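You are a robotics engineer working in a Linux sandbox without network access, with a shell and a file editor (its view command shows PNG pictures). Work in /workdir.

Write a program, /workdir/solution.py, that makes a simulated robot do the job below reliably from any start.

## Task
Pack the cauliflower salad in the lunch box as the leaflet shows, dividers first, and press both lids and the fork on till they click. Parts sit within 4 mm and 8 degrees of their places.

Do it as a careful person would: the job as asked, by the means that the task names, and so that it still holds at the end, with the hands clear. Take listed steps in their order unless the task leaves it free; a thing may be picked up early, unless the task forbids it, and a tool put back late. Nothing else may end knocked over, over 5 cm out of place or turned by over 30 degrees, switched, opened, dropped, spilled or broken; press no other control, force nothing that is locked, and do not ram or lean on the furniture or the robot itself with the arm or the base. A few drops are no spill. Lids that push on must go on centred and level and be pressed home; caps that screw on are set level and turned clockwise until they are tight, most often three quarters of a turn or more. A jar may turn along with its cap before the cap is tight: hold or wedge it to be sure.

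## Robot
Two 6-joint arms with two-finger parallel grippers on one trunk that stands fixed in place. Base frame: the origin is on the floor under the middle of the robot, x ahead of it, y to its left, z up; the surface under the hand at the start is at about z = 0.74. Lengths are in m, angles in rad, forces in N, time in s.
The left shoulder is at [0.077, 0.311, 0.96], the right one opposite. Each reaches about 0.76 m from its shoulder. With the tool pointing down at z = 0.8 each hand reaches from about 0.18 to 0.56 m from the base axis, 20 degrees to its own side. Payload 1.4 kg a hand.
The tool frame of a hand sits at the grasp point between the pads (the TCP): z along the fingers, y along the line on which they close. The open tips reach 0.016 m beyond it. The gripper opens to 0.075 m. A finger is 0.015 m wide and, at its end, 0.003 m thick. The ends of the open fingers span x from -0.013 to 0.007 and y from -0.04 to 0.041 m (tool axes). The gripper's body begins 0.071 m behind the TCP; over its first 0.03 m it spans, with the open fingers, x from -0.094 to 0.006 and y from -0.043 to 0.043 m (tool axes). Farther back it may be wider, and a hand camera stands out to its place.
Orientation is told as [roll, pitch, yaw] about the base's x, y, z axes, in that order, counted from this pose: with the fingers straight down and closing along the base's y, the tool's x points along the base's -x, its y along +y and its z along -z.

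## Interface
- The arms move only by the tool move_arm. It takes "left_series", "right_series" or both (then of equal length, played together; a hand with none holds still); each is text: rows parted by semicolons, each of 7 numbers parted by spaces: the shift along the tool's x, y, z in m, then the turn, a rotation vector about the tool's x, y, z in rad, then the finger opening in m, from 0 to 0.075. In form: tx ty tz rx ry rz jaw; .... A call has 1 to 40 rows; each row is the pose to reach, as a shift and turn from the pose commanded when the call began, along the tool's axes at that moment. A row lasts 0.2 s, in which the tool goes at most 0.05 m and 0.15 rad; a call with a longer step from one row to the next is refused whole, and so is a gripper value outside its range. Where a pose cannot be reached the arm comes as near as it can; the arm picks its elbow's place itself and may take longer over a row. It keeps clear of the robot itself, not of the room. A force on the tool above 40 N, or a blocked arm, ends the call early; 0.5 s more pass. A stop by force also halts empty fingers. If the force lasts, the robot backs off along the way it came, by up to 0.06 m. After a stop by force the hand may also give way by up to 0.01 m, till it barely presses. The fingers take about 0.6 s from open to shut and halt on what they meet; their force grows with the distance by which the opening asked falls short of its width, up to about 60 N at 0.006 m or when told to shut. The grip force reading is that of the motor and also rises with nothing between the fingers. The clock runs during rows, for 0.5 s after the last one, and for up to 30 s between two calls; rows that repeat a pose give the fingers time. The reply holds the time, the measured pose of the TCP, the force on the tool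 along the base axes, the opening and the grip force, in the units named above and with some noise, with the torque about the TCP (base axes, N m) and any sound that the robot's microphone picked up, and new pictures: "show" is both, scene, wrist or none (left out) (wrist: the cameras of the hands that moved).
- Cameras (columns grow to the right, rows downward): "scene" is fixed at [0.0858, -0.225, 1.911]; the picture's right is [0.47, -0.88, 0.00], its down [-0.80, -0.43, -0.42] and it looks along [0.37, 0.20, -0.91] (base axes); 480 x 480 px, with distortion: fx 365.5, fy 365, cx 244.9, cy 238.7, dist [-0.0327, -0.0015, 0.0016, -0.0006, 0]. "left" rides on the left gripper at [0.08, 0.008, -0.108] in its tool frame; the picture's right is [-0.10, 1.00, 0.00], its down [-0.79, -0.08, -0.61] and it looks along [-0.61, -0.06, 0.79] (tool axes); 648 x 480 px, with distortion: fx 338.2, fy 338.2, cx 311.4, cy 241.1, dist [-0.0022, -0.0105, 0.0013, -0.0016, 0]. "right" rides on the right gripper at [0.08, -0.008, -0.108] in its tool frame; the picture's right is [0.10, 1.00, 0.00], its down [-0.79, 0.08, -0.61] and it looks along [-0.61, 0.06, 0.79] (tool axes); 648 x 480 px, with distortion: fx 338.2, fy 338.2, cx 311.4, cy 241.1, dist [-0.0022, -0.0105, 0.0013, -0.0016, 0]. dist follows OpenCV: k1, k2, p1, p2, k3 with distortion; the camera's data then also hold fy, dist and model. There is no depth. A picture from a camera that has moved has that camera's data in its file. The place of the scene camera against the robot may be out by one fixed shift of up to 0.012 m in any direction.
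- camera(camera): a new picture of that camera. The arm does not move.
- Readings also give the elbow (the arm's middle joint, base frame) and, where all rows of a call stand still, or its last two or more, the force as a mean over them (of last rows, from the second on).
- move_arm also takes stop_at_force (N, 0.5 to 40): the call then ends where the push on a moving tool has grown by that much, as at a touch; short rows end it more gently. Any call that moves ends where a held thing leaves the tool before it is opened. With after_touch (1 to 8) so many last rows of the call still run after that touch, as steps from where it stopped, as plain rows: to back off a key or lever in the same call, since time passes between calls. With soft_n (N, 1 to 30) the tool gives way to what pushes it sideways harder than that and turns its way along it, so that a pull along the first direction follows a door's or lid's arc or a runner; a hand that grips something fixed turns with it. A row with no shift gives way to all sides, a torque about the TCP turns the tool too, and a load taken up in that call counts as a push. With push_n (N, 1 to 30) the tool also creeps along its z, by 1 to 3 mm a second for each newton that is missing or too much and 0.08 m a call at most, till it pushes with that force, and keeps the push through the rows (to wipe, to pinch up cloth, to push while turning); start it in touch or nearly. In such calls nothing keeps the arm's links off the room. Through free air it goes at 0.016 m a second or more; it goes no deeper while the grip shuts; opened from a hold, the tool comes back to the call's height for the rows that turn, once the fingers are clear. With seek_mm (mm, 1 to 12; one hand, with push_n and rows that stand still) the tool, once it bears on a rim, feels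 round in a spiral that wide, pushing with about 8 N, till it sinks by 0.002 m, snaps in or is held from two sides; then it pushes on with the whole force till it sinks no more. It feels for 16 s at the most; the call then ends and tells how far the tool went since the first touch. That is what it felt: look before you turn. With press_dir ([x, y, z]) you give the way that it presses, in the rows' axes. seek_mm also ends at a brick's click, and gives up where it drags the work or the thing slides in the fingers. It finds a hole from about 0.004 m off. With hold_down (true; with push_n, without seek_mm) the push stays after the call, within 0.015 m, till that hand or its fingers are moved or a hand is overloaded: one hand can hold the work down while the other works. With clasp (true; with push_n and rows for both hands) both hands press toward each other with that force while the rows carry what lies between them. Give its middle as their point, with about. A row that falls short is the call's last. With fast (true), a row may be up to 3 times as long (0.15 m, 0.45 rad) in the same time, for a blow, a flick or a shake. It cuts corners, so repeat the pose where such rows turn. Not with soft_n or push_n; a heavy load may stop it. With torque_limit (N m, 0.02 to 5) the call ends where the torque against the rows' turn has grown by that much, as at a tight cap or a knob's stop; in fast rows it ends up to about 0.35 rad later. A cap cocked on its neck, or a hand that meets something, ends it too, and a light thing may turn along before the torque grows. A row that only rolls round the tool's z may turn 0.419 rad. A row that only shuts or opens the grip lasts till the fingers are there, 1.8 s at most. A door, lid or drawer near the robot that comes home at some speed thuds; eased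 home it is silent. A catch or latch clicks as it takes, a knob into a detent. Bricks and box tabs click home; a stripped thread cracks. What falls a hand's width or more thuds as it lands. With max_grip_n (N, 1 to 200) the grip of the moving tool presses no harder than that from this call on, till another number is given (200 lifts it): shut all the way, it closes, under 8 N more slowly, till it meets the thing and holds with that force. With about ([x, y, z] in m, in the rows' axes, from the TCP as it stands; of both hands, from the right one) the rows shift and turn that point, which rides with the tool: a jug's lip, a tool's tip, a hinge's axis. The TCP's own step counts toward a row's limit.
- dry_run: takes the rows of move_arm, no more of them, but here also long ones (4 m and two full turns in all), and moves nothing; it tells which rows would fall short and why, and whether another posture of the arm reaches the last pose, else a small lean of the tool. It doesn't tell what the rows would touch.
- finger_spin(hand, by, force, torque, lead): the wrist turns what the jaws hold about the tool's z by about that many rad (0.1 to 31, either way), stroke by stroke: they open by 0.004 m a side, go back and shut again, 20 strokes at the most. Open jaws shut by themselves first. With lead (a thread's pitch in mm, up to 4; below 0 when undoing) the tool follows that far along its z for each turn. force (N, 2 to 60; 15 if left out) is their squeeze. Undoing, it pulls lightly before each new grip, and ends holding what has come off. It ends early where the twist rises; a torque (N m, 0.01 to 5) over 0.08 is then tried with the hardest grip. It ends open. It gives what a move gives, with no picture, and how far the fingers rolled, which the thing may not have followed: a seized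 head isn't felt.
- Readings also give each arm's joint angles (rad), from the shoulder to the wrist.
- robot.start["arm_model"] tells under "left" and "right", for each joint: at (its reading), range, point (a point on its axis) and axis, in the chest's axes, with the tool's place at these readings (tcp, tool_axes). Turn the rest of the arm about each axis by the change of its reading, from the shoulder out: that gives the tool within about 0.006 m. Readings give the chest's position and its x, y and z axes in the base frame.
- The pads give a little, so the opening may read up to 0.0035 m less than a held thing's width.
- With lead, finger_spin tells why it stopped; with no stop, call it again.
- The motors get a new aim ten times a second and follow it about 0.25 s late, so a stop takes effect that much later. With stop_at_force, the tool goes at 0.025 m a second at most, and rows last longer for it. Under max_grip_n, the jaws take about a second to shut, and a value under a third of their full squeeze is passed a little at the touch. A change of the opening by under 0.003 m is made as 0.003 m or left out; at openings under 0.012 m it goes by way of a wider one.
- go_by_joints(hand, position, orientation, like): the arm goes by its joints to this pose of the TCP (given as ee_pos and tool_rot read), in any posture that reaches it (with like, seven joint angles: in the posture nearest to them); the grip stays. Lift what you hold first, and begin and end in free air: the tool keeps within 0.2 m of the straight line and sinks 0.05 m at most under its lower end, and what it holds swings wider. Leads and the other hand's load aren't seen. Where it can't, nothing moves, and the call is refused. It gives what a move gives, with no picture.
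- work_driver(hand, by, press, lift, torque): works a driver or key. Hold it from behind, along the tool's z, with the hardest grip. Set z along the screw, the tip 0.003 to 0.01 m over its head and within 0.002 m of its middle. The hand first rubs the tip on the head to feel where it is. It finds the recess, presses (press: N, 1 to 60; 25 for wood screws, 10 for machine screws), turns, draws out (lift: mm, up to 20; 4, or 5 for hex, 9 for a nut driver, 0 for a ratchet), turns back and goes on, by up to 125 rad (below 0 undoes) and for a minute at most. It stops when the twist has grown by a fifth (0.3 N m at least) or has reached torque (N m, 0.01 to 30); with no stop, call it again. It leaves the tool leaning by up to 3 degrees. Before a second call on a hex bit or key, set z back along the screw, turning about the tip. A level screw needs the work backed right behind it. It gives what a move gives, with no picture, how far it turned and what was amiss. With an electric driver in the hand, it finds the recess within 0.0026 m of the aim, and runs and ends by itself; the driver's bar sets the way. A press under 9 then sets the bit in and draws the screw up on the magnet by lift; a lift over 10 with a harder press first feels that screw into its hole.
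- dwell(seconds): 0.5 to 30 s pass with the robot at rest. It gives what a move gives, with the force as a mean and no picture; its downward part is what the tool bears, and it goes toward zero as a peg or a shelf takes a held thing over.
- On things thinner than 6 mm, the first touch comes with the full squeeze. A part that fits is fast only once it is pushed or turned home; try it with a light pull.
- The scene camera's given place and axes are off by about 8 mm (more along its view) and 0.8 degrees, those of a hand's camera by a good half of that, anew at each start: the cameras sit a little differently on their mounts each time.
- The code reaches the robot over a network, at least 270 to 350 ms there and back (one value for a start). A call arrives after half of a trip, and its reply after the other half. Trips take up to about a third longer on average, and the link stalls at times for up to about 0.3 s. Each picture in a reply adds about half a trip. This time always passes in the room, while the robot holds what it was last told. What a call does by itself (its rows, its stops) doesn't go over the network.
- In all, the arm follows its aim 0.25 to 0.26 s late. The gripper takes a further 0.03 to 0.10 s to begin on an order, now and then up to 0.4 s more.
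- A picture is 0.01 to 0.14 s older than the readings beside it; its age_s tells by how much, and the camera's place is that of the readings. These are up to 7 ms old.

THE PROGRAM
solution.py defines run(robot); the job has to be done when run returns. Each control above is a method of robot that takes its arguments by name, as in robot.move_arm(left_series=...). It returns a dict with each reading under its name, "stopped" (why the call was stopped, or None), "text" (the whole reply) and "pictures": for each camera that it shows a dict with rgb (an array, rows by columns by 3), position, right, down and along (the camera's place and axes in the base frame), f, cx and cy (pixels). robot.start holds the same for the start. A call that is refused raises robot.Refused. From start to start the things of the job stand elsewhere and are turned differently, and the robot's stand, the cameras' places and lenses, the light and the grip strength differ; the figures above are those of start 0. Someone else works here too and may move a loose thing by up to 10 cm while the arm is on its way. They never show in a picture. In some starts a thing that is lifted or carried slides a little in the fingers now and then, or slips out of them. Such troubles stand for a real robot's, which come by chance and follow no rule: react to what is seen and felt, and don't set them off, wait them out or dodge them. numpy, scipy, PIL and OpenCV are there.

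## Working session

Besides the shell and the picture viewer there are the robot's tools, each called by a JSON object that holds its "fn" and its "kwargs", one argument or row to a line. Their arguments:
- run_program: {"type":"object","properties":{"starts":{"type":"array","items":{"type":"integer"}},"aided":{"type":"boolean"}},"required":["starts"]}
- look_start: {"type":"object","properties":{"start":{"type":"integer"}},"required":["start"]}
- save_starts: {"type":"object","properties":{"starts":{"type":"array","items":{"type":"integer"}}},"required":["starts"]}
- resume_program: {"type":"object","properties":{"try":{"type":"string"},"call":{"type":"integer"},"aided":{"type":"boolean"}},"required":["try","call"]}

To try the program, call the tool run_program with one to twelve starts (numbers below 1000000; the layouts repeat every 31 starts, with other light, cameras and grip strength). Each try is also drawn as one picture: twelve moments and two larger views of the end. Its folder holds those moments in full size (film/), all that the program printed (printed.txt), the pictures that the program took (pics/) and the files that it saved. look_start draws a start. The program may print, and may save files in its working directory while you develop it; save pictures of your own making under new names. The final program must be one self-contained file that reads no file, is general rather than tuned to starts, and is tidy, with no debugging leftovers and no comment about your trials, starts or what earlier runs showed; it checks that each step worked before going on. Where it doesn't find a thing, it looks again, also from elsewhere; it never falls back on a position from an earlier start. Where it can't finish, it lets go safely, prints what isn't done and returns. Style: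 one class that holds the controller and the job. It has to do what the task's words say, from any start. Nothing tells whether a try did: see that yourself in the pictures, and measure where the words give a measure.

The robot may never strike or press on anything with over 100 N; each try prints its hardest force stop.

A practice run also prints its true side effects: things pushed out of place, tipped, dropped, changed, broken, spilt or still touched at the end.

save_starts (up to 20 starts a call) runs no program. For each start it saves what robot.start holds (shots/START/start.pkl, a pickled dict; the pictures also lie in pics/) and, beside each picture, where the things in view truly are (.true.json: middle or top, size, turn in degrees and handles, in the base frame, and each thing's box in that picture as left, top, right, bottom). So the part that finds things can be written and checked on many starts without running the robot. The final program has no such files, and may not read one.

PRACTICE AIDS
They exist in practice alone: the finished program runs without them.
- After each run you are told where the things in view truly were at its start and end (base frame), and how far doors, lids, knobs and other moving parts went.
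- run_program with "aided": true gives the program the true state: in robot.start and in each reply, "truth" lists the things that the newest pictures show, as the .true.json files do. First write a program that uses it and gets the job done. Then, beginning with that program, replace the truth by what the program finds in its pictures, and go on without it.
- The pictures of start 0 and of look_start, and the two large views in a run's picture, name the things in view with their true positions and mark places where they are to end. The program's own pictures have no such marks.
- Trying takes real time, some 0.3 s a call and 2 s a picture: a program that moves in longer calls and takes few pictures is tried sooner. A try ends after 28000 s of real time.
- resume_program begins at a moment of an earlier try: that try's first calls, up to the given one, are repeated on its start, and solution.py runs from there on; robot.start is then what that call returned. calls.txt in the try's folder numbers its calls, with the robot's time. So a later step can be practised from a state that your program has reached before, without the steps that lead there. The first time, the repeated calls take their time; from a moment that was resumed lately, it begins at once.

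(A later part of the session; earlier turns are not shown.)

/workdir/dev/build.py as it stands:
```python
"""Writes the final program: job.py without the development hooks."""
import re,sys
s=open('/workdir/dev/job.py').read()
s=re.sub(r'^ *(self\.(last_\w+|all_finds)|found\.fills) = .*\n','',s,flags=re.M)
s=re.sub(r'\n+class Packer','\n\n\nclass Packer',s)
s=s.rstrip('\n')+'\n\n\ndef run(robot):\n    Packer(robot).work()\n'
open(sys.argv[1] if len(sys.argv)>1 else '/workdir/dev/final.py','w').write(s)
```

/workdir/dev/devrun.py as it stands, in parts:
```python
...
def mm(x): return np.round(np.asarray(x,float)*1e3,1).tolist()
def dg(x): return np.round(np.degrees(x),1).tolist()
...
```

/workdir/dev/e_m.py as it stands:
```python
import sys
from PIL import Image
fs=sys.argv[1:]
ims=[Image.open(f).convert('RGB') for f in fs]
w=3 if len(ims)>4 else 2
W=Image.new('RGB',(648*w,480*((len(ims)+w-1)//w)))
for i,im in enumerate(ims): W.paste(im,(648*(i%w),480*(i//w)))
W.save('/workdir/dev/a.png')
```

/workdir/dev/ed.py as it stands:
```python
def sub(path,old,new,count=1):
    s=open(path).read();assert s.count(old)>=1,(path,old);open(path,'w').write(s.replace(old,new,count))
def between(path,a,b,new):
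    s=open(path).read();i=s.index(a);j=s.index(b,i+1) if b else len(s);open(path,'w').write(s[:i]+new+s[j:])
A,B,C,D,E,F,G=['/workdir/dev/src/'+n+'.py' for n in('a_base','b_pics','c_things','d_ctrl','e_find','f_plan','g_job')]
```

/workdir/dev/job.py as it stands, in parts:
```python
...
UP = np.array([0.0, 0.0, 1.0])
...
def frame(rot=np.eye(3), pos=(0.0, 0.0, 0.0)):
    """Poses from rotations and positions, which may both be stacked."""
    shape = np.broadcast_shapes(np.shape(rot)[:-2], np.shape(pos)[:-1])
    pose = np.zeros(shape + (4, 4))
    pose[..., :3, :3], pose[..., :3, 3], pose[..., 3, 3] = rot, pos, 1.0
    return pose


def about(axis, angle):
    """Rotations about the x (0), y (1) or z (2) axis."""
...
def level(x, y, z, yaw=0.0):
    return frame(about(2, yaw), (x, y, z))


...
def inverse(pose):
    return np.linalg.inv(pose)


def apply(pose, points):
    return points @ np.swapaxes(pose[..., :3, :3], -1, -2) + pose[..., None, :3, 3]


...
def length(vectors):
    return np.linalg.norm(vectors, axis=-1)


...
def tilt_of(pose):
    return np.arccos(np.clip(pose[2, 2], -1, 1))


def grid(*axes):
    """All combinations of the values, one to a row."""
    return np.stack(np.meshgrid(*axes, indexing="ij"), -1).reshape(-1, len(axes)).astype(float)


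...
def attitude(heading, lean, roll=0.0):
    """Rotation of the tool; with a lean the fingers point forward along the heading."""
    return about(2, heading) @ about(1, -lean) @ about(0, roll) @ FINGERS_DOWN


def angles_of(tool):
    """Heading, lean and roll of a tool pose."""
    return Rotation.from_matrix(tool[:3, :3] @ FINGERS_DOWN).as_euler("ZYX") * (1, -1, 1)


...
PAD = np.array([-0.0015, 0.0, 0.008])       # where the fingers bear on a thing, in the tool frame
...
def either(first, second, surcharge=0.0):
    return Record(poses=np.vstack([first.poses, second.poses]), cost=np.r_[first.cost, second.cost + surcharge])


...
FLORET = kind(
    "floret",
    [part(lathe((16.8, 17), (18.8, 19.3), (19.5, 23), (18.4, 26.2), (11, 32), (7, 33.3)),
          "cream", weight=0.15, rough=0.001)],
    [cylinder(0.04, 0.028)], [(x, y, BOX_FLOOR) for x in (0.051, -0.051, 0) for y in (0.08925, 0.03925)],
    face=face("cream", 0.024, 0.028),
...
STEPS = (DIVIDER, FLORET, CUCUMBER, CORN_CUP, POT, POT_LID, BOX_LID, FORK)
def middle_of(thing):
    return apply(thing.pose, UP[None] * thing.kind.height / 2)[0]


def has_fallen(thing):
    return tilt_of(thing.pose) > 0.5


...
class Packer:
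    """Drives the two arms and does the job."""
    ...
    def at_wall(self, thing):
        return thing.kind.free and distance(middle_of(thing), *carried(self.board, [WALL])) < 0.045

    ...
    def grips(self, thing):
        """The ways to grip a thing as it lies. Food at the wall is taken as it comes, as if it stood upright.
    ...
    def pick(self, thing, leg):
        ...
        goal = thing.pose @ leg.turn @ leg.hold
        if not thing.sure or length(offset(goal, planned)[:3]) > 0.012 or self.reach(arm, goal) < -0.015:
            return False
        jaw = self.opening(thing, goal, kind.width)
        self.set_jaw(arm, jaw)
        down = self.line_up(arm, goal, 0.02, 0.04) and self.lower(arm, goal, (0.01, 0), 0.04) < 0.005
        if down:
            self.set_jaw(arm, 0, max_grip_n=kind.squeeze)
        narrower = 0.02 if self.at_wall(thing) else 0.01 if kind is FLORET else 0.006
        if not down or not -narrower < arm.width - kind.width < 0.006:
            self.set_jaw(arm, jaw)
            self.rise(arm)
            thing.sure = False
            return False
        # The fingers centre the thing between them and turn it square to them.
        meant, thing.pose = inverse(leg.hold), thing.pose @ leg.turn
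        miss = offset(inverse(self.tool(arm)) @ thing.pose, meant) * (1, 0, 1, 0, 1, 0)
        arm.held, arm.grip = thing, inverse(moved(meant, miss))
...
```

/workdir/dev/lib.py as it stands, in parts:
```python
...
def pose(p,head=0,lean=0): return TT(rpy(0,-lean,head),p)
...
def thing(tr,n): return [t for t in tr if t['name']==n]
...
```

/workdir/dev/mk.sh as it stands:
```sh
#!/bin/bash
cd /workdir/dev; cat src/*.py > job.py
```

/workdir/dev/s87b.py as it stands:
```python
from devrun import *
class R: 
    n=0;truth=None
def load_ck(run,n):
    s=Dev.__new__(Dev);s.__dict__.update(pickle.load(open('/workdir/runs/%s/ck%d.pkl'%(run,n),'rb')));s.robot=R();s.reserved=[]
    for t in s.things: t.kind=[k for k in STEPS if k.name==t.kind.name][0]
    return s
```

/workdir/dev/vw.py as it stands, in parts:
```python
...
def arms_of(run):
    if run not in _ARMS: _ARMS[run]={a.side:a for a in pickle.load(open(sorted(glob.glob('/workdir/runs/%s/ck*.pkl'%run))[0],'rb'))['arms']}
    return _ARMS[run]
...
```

```bash
cd /workdir/dev; cat s135.py | head -60; ls -t s2*.py | head -5; cat devrun.py | head -150
```

```text
from s87b import *
def views_of(run):
    out={}
    with open('/workdir/runs/%s/views.pkl'%run,'rb') as f:
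        while True:
            try: v=pickle.load(f);out[v[0]]=v
            except EOFError: return out
def rebuild(s,L,V,n):
    _,side,pose,tool,box,things,grip,greys,width=V[n]
    arm=s.left if side=='left' else s.right;arm.width=width;arm.greys=list(greys)
    class Rb:
        def camera(_,camera): return decode(L[n][2])
    s.robot=Rb();v=Packer.look(s,arm);v.pose=pose;s.robot=R()
    return v,tool,grip,things,L[n][2].get('truth')
def draw(v,pose,parts,col,im):
    for p in parts:
        pts,_=outline(v,apply(pose,p.corners),0.002)
        for u in project(v,pts): cv2.circle(im,tuple(np.int32(np.rint(u))),0,col,-1)
if __name__=='__main__':
    run='049_start171';L=load('/workdir/runs/'+run);V=views_of(run);s=load_ck(run,75);ims=[]
    for n in range(76,100):
        name,kw,r=L[n];print(n,name,r.get('right_gripper_width'),r.get('right_ft_force'),[ (np.round(t['centre'],4).tolist(),t['tilt']) for t in r.get('truth') or [] if t['name']=='divider'])
    for n in (77,88,95,218):
        v,tool,grip,things,T=rebuild(s,L,V,n);im=np.ascontiguousarray(np.clip(v.image*1.3,0,255).astype(np.uint8))
        if grip is not None: draw(v,tool@inverse(grip),DIVIDER.parts,(255,0,0),im)
        ims.append(im)
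    sheet(ims,2)
s212.py
s211.py
s210.py
s209.py
s208.py
"""Development runner: logs against the truth and keeps checkpoints."""
from job import *
from harness import *
import glob
NAMES={'floret':'raw floret','corn cup':'sweet corn cup','fork':'picnic fork'}
def mm(x): return np.round(np.asarray(x,float)*1e3,1).tolist()
def dg(x): return np.round(np.degrees(x),1).tolist()
class Dev(Packer):
    quiet=True
    def say(s,*a): print(s.robot.n,*a,flush=True)
    def look(s,arm):
        v=super().look(arm);v.n=s.robot.n
        for t in s.robot.truth or []:
            if t['name']=='lunch box': s.tbox=t
        pickle.dump((s.robot.n,arm.side,v.pose,s.tool(arm),s.box,[(t.kind.name,t.pose,t.place,t is arm.held) for t in s.things],arm.grip if arm.held else None,arm.greys[:20],arm.width),open('views.pkl','ab'))
        return v
    def true(s,thing):
        T=[t for t in s.robot.truth or [] if t['name']==NAMES.get(thing.kind.name,thing.kind.name)]
        return min(T,key=lambda t:length(t['centre']-middle_of(thing))) if T else None
    def err(s,thing):
        t=s.true(thing)
        return 'e%s t%d/%d'%(mm(middle_of(thing)-t['centre']),np.degrees(tilt_of(thing.pose)),t['tilt']) if t else ''
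    def rel(s,thing):
        """estimated and true offset from the nearest place, in the box frame"""
        t=s.true(thing);P=min(thing.kind.places,key=lambda P:length((s.box@P)[:3,3]-thing.pose[:3,3]));m=P[:3,3]+UP*thing.kind.height/2
        e=apply(inverse(s.box),middle_of(thing)[None])[0]-m;o='est%s t%d'%(mm(e),np.degrees(tilt_of(thing.pose)))
        if t and hasattr(s,'tbox'): o+=' TRUE%s t%d'%(mm(about(2,-yaw_of(s.box))@(np.array(t['centre'])-s.tbox['centre']+(0,0,.025))-m),t['tilt'])
        return o
    def confirm(s,thing,views,*a):
        before=thing.pose;r=super().confirm(thing,views,*a);f=s.last_confirm
        s.say('  confirm',thing.kind.name[:8],len(views),'sc%.2f seen%.2f'%(f.score,f.seen),'d',mm(f.pose[:3,3]-before[:3,3]),s.rel(thing) if s.in_box(middle_of(thing)) else s.err(thing));return r
    def follow_box(s,view):
        if s.covered(): s.say('  covered');return False
        b=s.box;r=super().follow_box(view);f=s.last_box
        if not s.quiet or not r: s.say('  box sh%.2f seen%.2f'%(f.share,f.seen),'d',mm(f.pose[:3,3]-b[:3,3]),dg(yaw_of(f.pose)-yaw_of(b)),'z',mm(f.pose[2,3]-TABLE),'e',mm(f.pose[:2,3]-s.tbox['centre'][:2]) if hasattr(s,'tbox') else '')
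        return r
    def check_grip(s,arm,view):
        g=inverse(arm.grip);r=super().check_grip(arm,view);f=s.last_grip;d=offset(inverse(s.tool(arm))@f.pose,g)
        s.say('  grip sc%.2f seen%.2f'%(f.score,f.seen),'w',mm(arm.width),'d',mm(d[:3]),dg(d[3:]),s.err(arm.held));return r
    def lower(s,arm,goal,heights,lever):
        r=super().lower(arm,goal,heights,lever);d=offset(s.tool(arm),goal)
        s.say('  down',mm(d[:3]),dg(d[3:]),'att',np.round(np.degrees(angles_of(goal))).tolist(),'F',arm.force.round(0).tolist());return r
    def line_up(s,arm,goal,entry,lever):
        r=super().line_up(arm,goal,entry,lever)
        if not r: s.say('  HELD UP',mm(offset(s.tool(arm),goal)[:3]),'F',arm.force.round(0).tolist())
        return r
    def release(s,arm):
        t=arm.held
        if s.in_box(middle_of(t)): s.say('  let go',s.rel(t).split(' TRUE')[0],'F',arm.force.round(0).tolist())
        super().release(arm)
    def pick(s,thing,leg):
        s.say('PICK',thing.kind.name,thing.pose[:2,3].round(3),leg.arm.side,*(('cost%.1f'%leg.cost,'direct' if leg.spot is None else leg.spot[:2,3].round(2)) if hasattr(leg,'cost') else ('TURN',)))
        r=super().pick(thing,leg)
        if not r: s.say('  PICK FAILED w',mm(leg.arm.width))
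        return r
    def put(s,*a):
        r=super().put(*a)
        if not r: s.say('  PUT FAILED')
        return r
    def press(s,thing):
        s.say('PRESS',thing.kind.name);s.last_force=None;super().press(thing);s.say('  pressed',s.last_force,s.clicked)
    def slide(s,thing,index,strokes):
        s.say('SLIDE',strokes.__name__,s.rel(thing));r=super().slide(thing,index,strokes)
        s.say('  slid to',s.rel(thing).split(' TRUE')[0]) if r else s.say('  NO SLIDE')
        return r
    def study(s,thing):
        s.say('STUDY',thing.kind.name,thing.pose[:2,3].round(3));super().study(thing);s.say('  studied',[round(float(f.score),2) for f in s.last_finds],s.rel(thing) if s.in_box(middle_of(thing)) else s.err(thing))
    def inspect(s,things):
        s.say('INSPECT',len(things));return super().inspect(things)
    def survey(s):
        s.say('SURVEY');super().survey();s.say('  missing',[(k.name,s.missing(k)) for k in STEPS if s.missing(k)],'unsure',[t.kind.name for t in s.things if not t.sure])
    def admit(s,finds,least):
        n=len(s.things);super().admit(finds,least)
        if n>3 and finds: s.say('  admit',[(f.kind.name[:6],round(float(f.score),2)) for f in finds if f.score>.15],[(t.kind.name,s.err(t)) for t in s.things[n:]])
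    def plan(s,thing,place):
        r=super().plan(thing,place)
        if r is None: s.say('NO PLAN',thing.kind.name,thing.pose[:3,3].round(3),dg(tilt_of(thing.pose)))
        return r
    def prepare(s):
        if s.box is None: super().prepare()
    def next_move(s,kind):
        s.save();return super().next_move(kind)
    def pack(s,kind):
        s.save();super().pack(kind);s.say('DONE',kind.name)
    def save(s):
        pickle.dump({k:v for k,v in s.__dict__.items() if k not in('robot','drops','stage') and not k.startswith(('last_','all_'))},open('ck%d.pkl'%s.robot.n,'wb'))
    @classmethod
    def resume(cls,robot,run,n):
        s=cls.__new__(cls);s.__dict__.update(pickle.load(open('/workdir/runs/%s/ck%d.pkl'%(run,n),'rb')));s.robot=Rec(robot);s.robot.n=n
        for t in s.things: t.kind=[k for k in STEPS if k.name==t.kind.name][0]
        s.shunned=getattr(s,'shunned',[]);s.reserved=[];s.clicked=False;s.refuted=[([k for k in STEPS if k.name==a.name][0],b) for a,b in getattr(s,'refuted',[])]
        for a in s.arms: a.slipped=False
        for t in s.things: t.doubted=getattr(t,'doubted',False)
        if run.startswith('013'):
            s.room=ROBOT_BODY+carried(s.board,[BOARD,LEAFLET,WALL])+s.room[5:]
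            for t in s.of_kind(DIVIDER): t.pose,t.fast=s.seat(DIVIDER,t.place),True
        return s
class Drop(Dev):
    """Practice only: opens the fingers at chosen moments. drops: {kind name: [stage or None for each carry]}"""
    drops={};stage=None
    def fumble(s,arm):
        s.say('*** DROP',arm.held.kind.name,s.stage,arm.held.pose[:3,3].round(3));s.stage=None
        Packer.play(s,arm,[arm.aim]*3,min(OPEN,arm.width+.012));Packer.play(s,arm,[arm.aim]*6,0.0)
    def pick(s,thing,leg):
        r=super().pick(thing,leg);todo=s.drops.get(thing.kind.name)
        s.stage=todo.pop(0) if r and todo else None
        if s.stage=='rise': s.fumble(leg.arm);return False
        return r
    def drive(s,arm,path,**o):
        if arm.held and isinstance(s.stage,float):
            super().drive(arm,path[:int(len(path)*s.stage)+1]);s.fumble(arm);return 'lost'
        return super().drive(arm,path,**o)
    def line_up(s,arm,goal,entry,lever):
        if arm.held and s.stage=='hover': s.fumble(arm)
        if arm.held and s.stage=='half': s.creep(arm,raised(goal,.035),lever);s.fumble(arm)
        return super().line_up(arm,goal,entry,lever)
def whole(robot,p=None):
    p=p or Dev(Rec(robot));t=time.time();c=time.process_time()
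    p.work();p.say('END',int(time.time()-t),int(time.process_time()-c))
def only(*kinds):
    class Part(Dev):
        def review(s): pass
        def pack(s,kind):
            if any(kind is k for k in kinds): super().pack(kind)
    return Part
class Bias(Dev):
    """Practice only: sets the first cucumbers down off their places."""
    bias=None;active=False
    def seat(s,kind,index):
        p=super().seat(kind,index)
        if kind is CUCUMBER and s.active and s.bias and index in s.bias: p=p@shift(*s.bias[index])
        return p
    def put(s,arm,spot,index):
        k=arm.held.kind;s.active=k is CUCUMBER and spot is None
        r=super().put(arm,spot,index)
        if s.active and r and s.bias and index in s.bias: s.say('*** BIAS',index,s.bias.pop(index))
        s.active=False
        return r
def _straighten(s,arm):
    s.say('STRAIGHTEN');Packer.straighten(s,arm);s.say('  straightened',bool(arm.held))
def _slot_in(s,arm,goal,heights,lever):
    z0=s.tool(arm)[2,3]-goal[2,3];r=Packer.slot_in(s,arm,goal,heights,lever)
    s.say('  SLOT from',mm(z0),'to',mm(r),'el%.2f'%arm.q[2],'F',arm.force.round(0).tolist());return r
Dev.straighten=_straighten;Dev.slot_in=_slot_in
def _straighten(s,arm):
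    s.say('STRAIGHTEN');Packer.straighten(s,arm)
    if arm.held: Dev.look(s,arm);s.say('  straightened',s.err(arm.held),s.true(arm.held)['foot_top_z'])
Dev.straighten=_straighten
def hushed(robot,p=None):
    import contextlib,re,collections
```

```bash
cd /workdir; ls runs/069_start6/pics | grep png | sed -n 45,56p | tr '\n' ' '; python dev/e_m.py runs/069_start6/pics/{100,102,104,126,128,130}_left.png
```

```text
133_left.png 135_left.png 137_left.png 139_left.png 142_left.png 144_left.png 146_left.png 148_left.png 151_left.png 153_left.png 155_left.png 157_left.png 
```

View /workdir/dev/a.png

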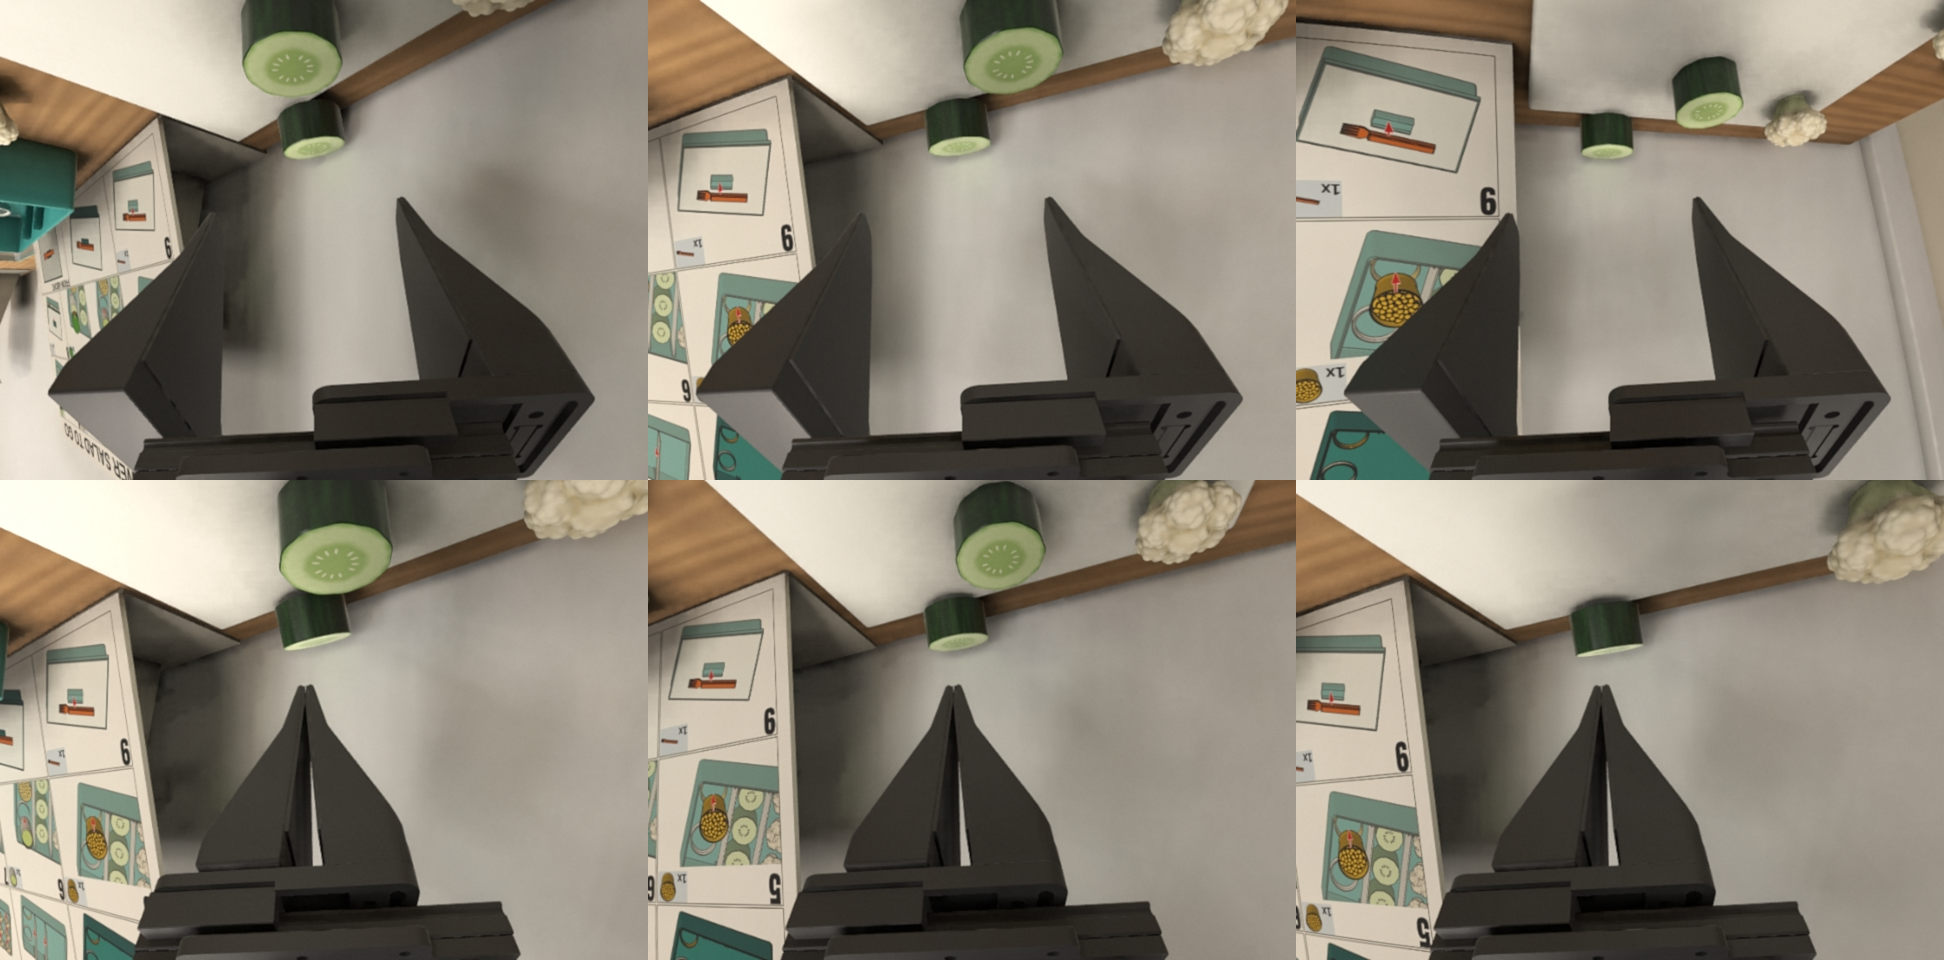

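```bash
cd /workdir/dev; sed -n 76,120p src_bak23/f_plan.py; cat s87b.py | head -30; cat s212.py
```

```text
                break
        return poses[chosen]

    def grips(self, thing):
        """The ways to grip a thing as it lies. Food at the wall leaves the hand only a narrow range of leans
        between the wall and the board, and the fingertips may have to stop a little short."""
        kind = thing.kind
        lying = kind.fallen_holds or kind.holds
        ways = lying if has_fallen(thing) else kind.holds
        if not kind.free or not self.at_wall(thing):
            return ways
        # The thing is round, so its frame can be spun till the usual grips shut along the wall as these do.
        usual, along = lying.poses[0, :2, 1], self.board[:3, 1] @ thing.pose[:3, :2]
        thing.pose = thing.pose @ level(0, 0, 0, np.arctan2(*along[::-1]) - np.arctan2(*usual[::-1]))
        lean, roll, short = grid(np.arange(0.76, 0.95, 0.02), (0, -0.1, -0.2), (0.002, 0.004, 0.006, 0.008)).T
        aims = frame(self.board[:3, :3] @ about(0, roll) @ attitude(0, lean), apply(thing.pose, 0.022 * UP[None]))
        poses = inverse(thing.pose) @ aims @ frame(pos=-PAD - np.outer(short, UP))
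        cost = np.where(np.abs(poses[:, 2, 1]) < 0.45, 1 + (short / 0.003) ** 2 - roll, np.inf)
        return either(ways, Record(poses=poses, cost=cost))

    def plan(self, thing, index):
        """The cheapest first leg toward a place in the box: straight there, or to a spot on the table
        from which either hand takes the thing anew. It is always to a spot if no place is given, and
        for a floret at the wall, which may lean more than it seems to. None if there is no way."""
        kind, ways = thing.kind, self.grips(thing)
        relay = index is None or kind is FLORET and self.at_wall(thing)
        grips, own = ways.poses, ways.cost
        takes = [self.cheapest(arm, thing, thing.pose, grips, shove=self.leeway(thing, index)) for arm in self.arms]
        leaves = [0 * own if index is None else
                  self.cheapest(arm, thing, self.seat(kind, index), grips, kind.slacks[index])[0] for arm in self.arms]

        def legs(spot, ends, rest):
            for arm, (take, turns), end in zip(self.arms, takes, ends):
                i = np.argmin(own + take + end)
                yield Record(arm=arm, hold=grips[i], turn=turns[i], spot=spot, cost=own[i] + take[i] + end[i] + rest)

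        best = min(legs(None, leaves, np.inf if relay else 0), key=lambda leg: leg.cost)
        least = RELAY + min((own + take).min() for take, _ in takes) + min((own + leave).min() for leave in leaves)
        for spot in self.spots(thing) if kind is not DIVIDER else ():
            if best.cost > least + 0.1:
                there = [self.cheapest(arm, thing, spot, grips, kind.table_slack)[0] for arm in self.arms]
                rest = min((own + self.cheapest(arm, thing, spot, grips)[0] + leave).min()
                           for arm, leave in zip(self.arms, leaves)) + RELAY + 3 * self.risk(thing, spot)
                best = min(best, *legs(spot, there, rest), key=lambda leg: leg.cost)
        return best if np.isfinite(best.cost) else None
from devrun import *
class R: 
    n=0;truth=None
def load_ck(run,n):
    s=Dev.__new__(Dev);s.__dict__.update(pickle.load(open('/workdir/runs/%s/ck%d.pkl'%(run,n),'rb')));s.robot=R();s.reserved=[]
    for t in s.things: t.kind=[k for k in STEPS if k.name==t.kind.name][0]
    return s
from s203 import *
s=load_ck('066_start123',985);s.say=lambda *a:0;t=s.of_kind(FORK)[0];p=t.pose
for dx in (-.01,-.005,0,.003):
    t.pose=shift(dx,0,-.003)@p;leg=Packer.plan(s,t,0)
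    print(mm(distance(apply(t.pose,FORK.edges),solid(s.box,BOX_SIZE)).min()),leg and (leg.arm.side,leg.cost,dg(angles_of(t.pose@leg.turn@leg.hold)),leg.spot is None))
s=load_ck('065_start30',73);s.say=lambda *a:0;t=s.of_kind(FORK)[0];s.reserved=[solid(s.box@shift(-.04),BOX_SIZE)]
leg=Packer.plan(s,t,None);print(leg.arm.side,leg.cost,leg.spot[:3,3],dg(yaw_of(leg.spot)))
hooks=frame(attitude(0, LEANS[6:]), (-0.05, 0, 0.04))
for e in E[:6]:
    s.left.errors,s.right.errors=e;print([s.appraise(a,s.box@hooks,.05,s.obstacles()) for a in s.arms])
```

```bash
cd /workdir/dev; cat > e_.py <<'E'
from ed import *
between(F,'    def grips(self, thing):','        grips, own = ways.poses, ways.cost','''    def grips(self, thing):
        """The ways to grip a thing as it lies. Food at the wall leaves the hand only a narrow range of leans
        between the wall and the board, and the fingertips may have to stop a little short. A floret that
        lies along the wall is taken by its head as if it stood upright."""
        kind, walled = thing.kind, self.at_wall(thing)
        if walled and kind is FLORET and abs(self.board[:3, 1] @ thing.pose[:3, 2]) > 0.35:
            thing.pose = level(*apply(thing.pose, 0.02 * UP[None])[0] - 0.02 * UP)
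        lying = kind.fallen_holds or kind.holds
        ways = lying if has_fallen(thing) else kind.holds
        if not walled:
            return ways
        # The thing is round, so its frame can be spun till the usual grips shut along the wall as these do.
        usual, along = lying.poses[0, :2, 1], self.board[:3, 1] @ thing.pose[:3, :2]
        thing.pose = thing.pose @ level(0, 0, 0, np.arctan2(*along[::-1]) - np.arctan2(*usual[::-1]))
        lean, roll, short = grid(np.arange(0.76, 0.95, 0.02), (0, -0.1, -0.2), (0.002, 0.004, 0.006, 0.008)).T
        aims = frame(self.board[:3, :3] @ about(0, roll) @ attitude(0, lean), apply(thing.pose, 0.022 * UP[None]))
        poses = inverse(thing.pose) @ aims @ frame(pos=-PAD - np.outer(short, UP))
        cost = np.where(np.abs(poses[:, 2, 1]) < 0.45, 1 + (short / 0.003) ** 2 - roll, np.inf)
        return either(ways, Record(poses=poses, cost=cost))

    def plan(self, thing, index):
        """The cheapest first leg toward a place in the box: straight there, or to a spot on the table
        from which either hand takes the thing anew. It is always to a spot if no place is given, and
        for a floret at the wall, which may lean more than it seems to. None if there is no way."""
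        kind, walled = thing.kind, thing.kind is FLORET and self.at_wall(thing)
        askew, ways = walled or has_fallen(thing), self.grips(thing)
''')
sub(F,'''        narrower = 0.02 if self.at_wall(thing) else 0.01 if kind is FLORET else 0.006
''','''        narrower = 0.006 if kind is not FLORET else 0.02 if self.at_wall(thing) else 0.01
''')
E
python e_.py; ./mk.sh; cat > s213.py <<'E'
from s87b import *
for run,n in (('069_start29',79),('069_start60',None),('069_start6',101),('069_start25',122),('069_start25',146)):
    if n is None: n=min(int(f.split('ck')[-1][:-4]) for f in glob.glob('/workdir/runs/%s/ck*.pkl'%run) if int(f.split('ck')[-1][:-4])>76)
    s=load_ck(run,n);s.say=lambda *a:0
    t=[t for t in s.things if s.at_wall(t)][0];p=t.pose.copy()
    def show(tag):
        t.pose=p.copy();leg=Packer.plan(s,t,0)
        print(run,n,tag,dg(tilt_of(p)),dg(tilt_of(t.pose)),leg and (leg.arm.side,round(leg.cost,1),dg(angles_of(t.pose@leg.turn@leg.hold)),leg.spot is None))
    show('all')
    print('   ',[(o.kind.name[:4],mm(middle_of(o)-middle_of(t))[:2]) for o in s.things if 0<length(middle_of(o)-middle_of(t))<.16])
    s.things=[o for o in s.things if o is t or not (o.kind is t.kind or STEPS.index(o.kind)<STEPS.index(t.kind))] if 0 else [o for o in s.things if o is t or [k is o.kind for k in STEPS].index(True)>[k is t.kind for k in STEPS].index(True)]
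    show('last of its kind')
E
OMP_NUM_THREADS=1 python s213.py
```

```text
069_start29 79 all 0.0 0.0 None
    [('flor', [-53.5, 129.9]), ('flor', [-144.6, -28.2])]
069_start29 79 last of its kind 0.0 0.0 ('left', np.float64(7.1), [-0.2, 48.1, -0.0], False)
069_start60 79 all 0.0 0.0 None
    [('flor', [-54.8, 129.4]), ('flor', [-144.6, -28.6])]
069_start60 79 last of its kind 0.0 0.0 ('left', np.float64(7.6), [-0.0, 48.1, 0.0], False)
069_start6 101 all 16.8 16.8 ('left', np.float64(6.6), [-0.3, 46.5, 0.3], False)
    [('cucu', [-67.6, 46.4]), ('flor', [-53.6, 128.4])]
069_start6 101 last of its kind 16.8 16.8 ('left', np.float64(6.6), [-0.3, 46.5, 0.3], False)
069_start25 122 all 73.9 73.9 None
    [('flor', [-134.2, 54.9]), ('flor', [-55.1, 138.4])]
069_start25 122 last of its kind 73.9 73.9 None
069_start25 146 all 63.9 0.0 ('left', np.float64(9.5), [0.3, 44.7, 0.0], False)
    [('flor', [-127.6, 44.9]), ('flor', [-48.4, 128.3])]
069_start25 146 last of its kind 63.9 0.0 ('left', np.float64(9.0), [0.3, 44.7, 0.0], False)
```

```bash
cd /workdir/dev; cat > e_.py <<'E'
from ed import *
sub(F,'''A floret that
        lies along the wall is taken by its head as if it stood upright."""''','''A floret there
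        is taken by its head as if it stood upright, however it lies."""''')
sub(F,'''        if walled and kind is FLORET and abs(self.board[:3, 1] @ thing.pose[:3, 2]) > 0.35:''','''        if walled and kind is FLORET:''')
E
python e_.py; ./mk.sh; OMP_NUM_THREADS=1 python s213.py; python build.py; awk 'length>120' final.py; wc -l final.py; cp final.py final_v3b.py; cp final.py ../solution.py
```

```text
069_start29 79 all 0.0 0.0 None
    [('flor', [-53.5, 129.9]), ('flor', [-144.6, -28.2])]
069_start29 79 last of its kind 0.0 0.0 ('left', np.float64(7.1), [-0.2, 48.1, -0.0], False)
069_start60 79 all 0.0 0.0 None
    [('flor', [-54.8, 129.4]), ('flor', [-144.6, -28.6])]
069_start60 79 last of its kind 0.0 0.0 ('left', np.float64(7.6), [-0.0, 48.1, 0.0], False)
069_start6 101 all 16.8 16.8 ('left', np.float64(6.6), [-0.3, 46.5, 0.3], False)
    [('cucu', [-67.6, 46.4]), ('flor', [-53.6, 128.4])]
069_start6 101 last of its kind 16.8 16.8 ('left', np.float64(6.6), [-0.3, 46.5, 0.3], False)
069_start25 122 all 73.9 0.0 ('left', np.float64(11.7), [0.3, 49.3, -0.0], False)
    [('flor', [-137.5, 54.9]), ('flor', [-58.3, 138.3])]
069_start25 122 last of its kind 73.9 0.0 ('left', np.float64(11.7), [0.3, 49.3, -0.0], False)
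069_start25 146 all 63.9 0.0 ('left', np.float64(9.5), [0.3, 44.7, 0.0], False)
    [('flor', [-127.6, 44.9]), ('flor', [-48.4, 128.3])]
069_start25 146 last of its kind 63.9 0.0 ('left', np.float64(9.0), [0.3, 44.7, 0.0], False)
2187 final.py
```

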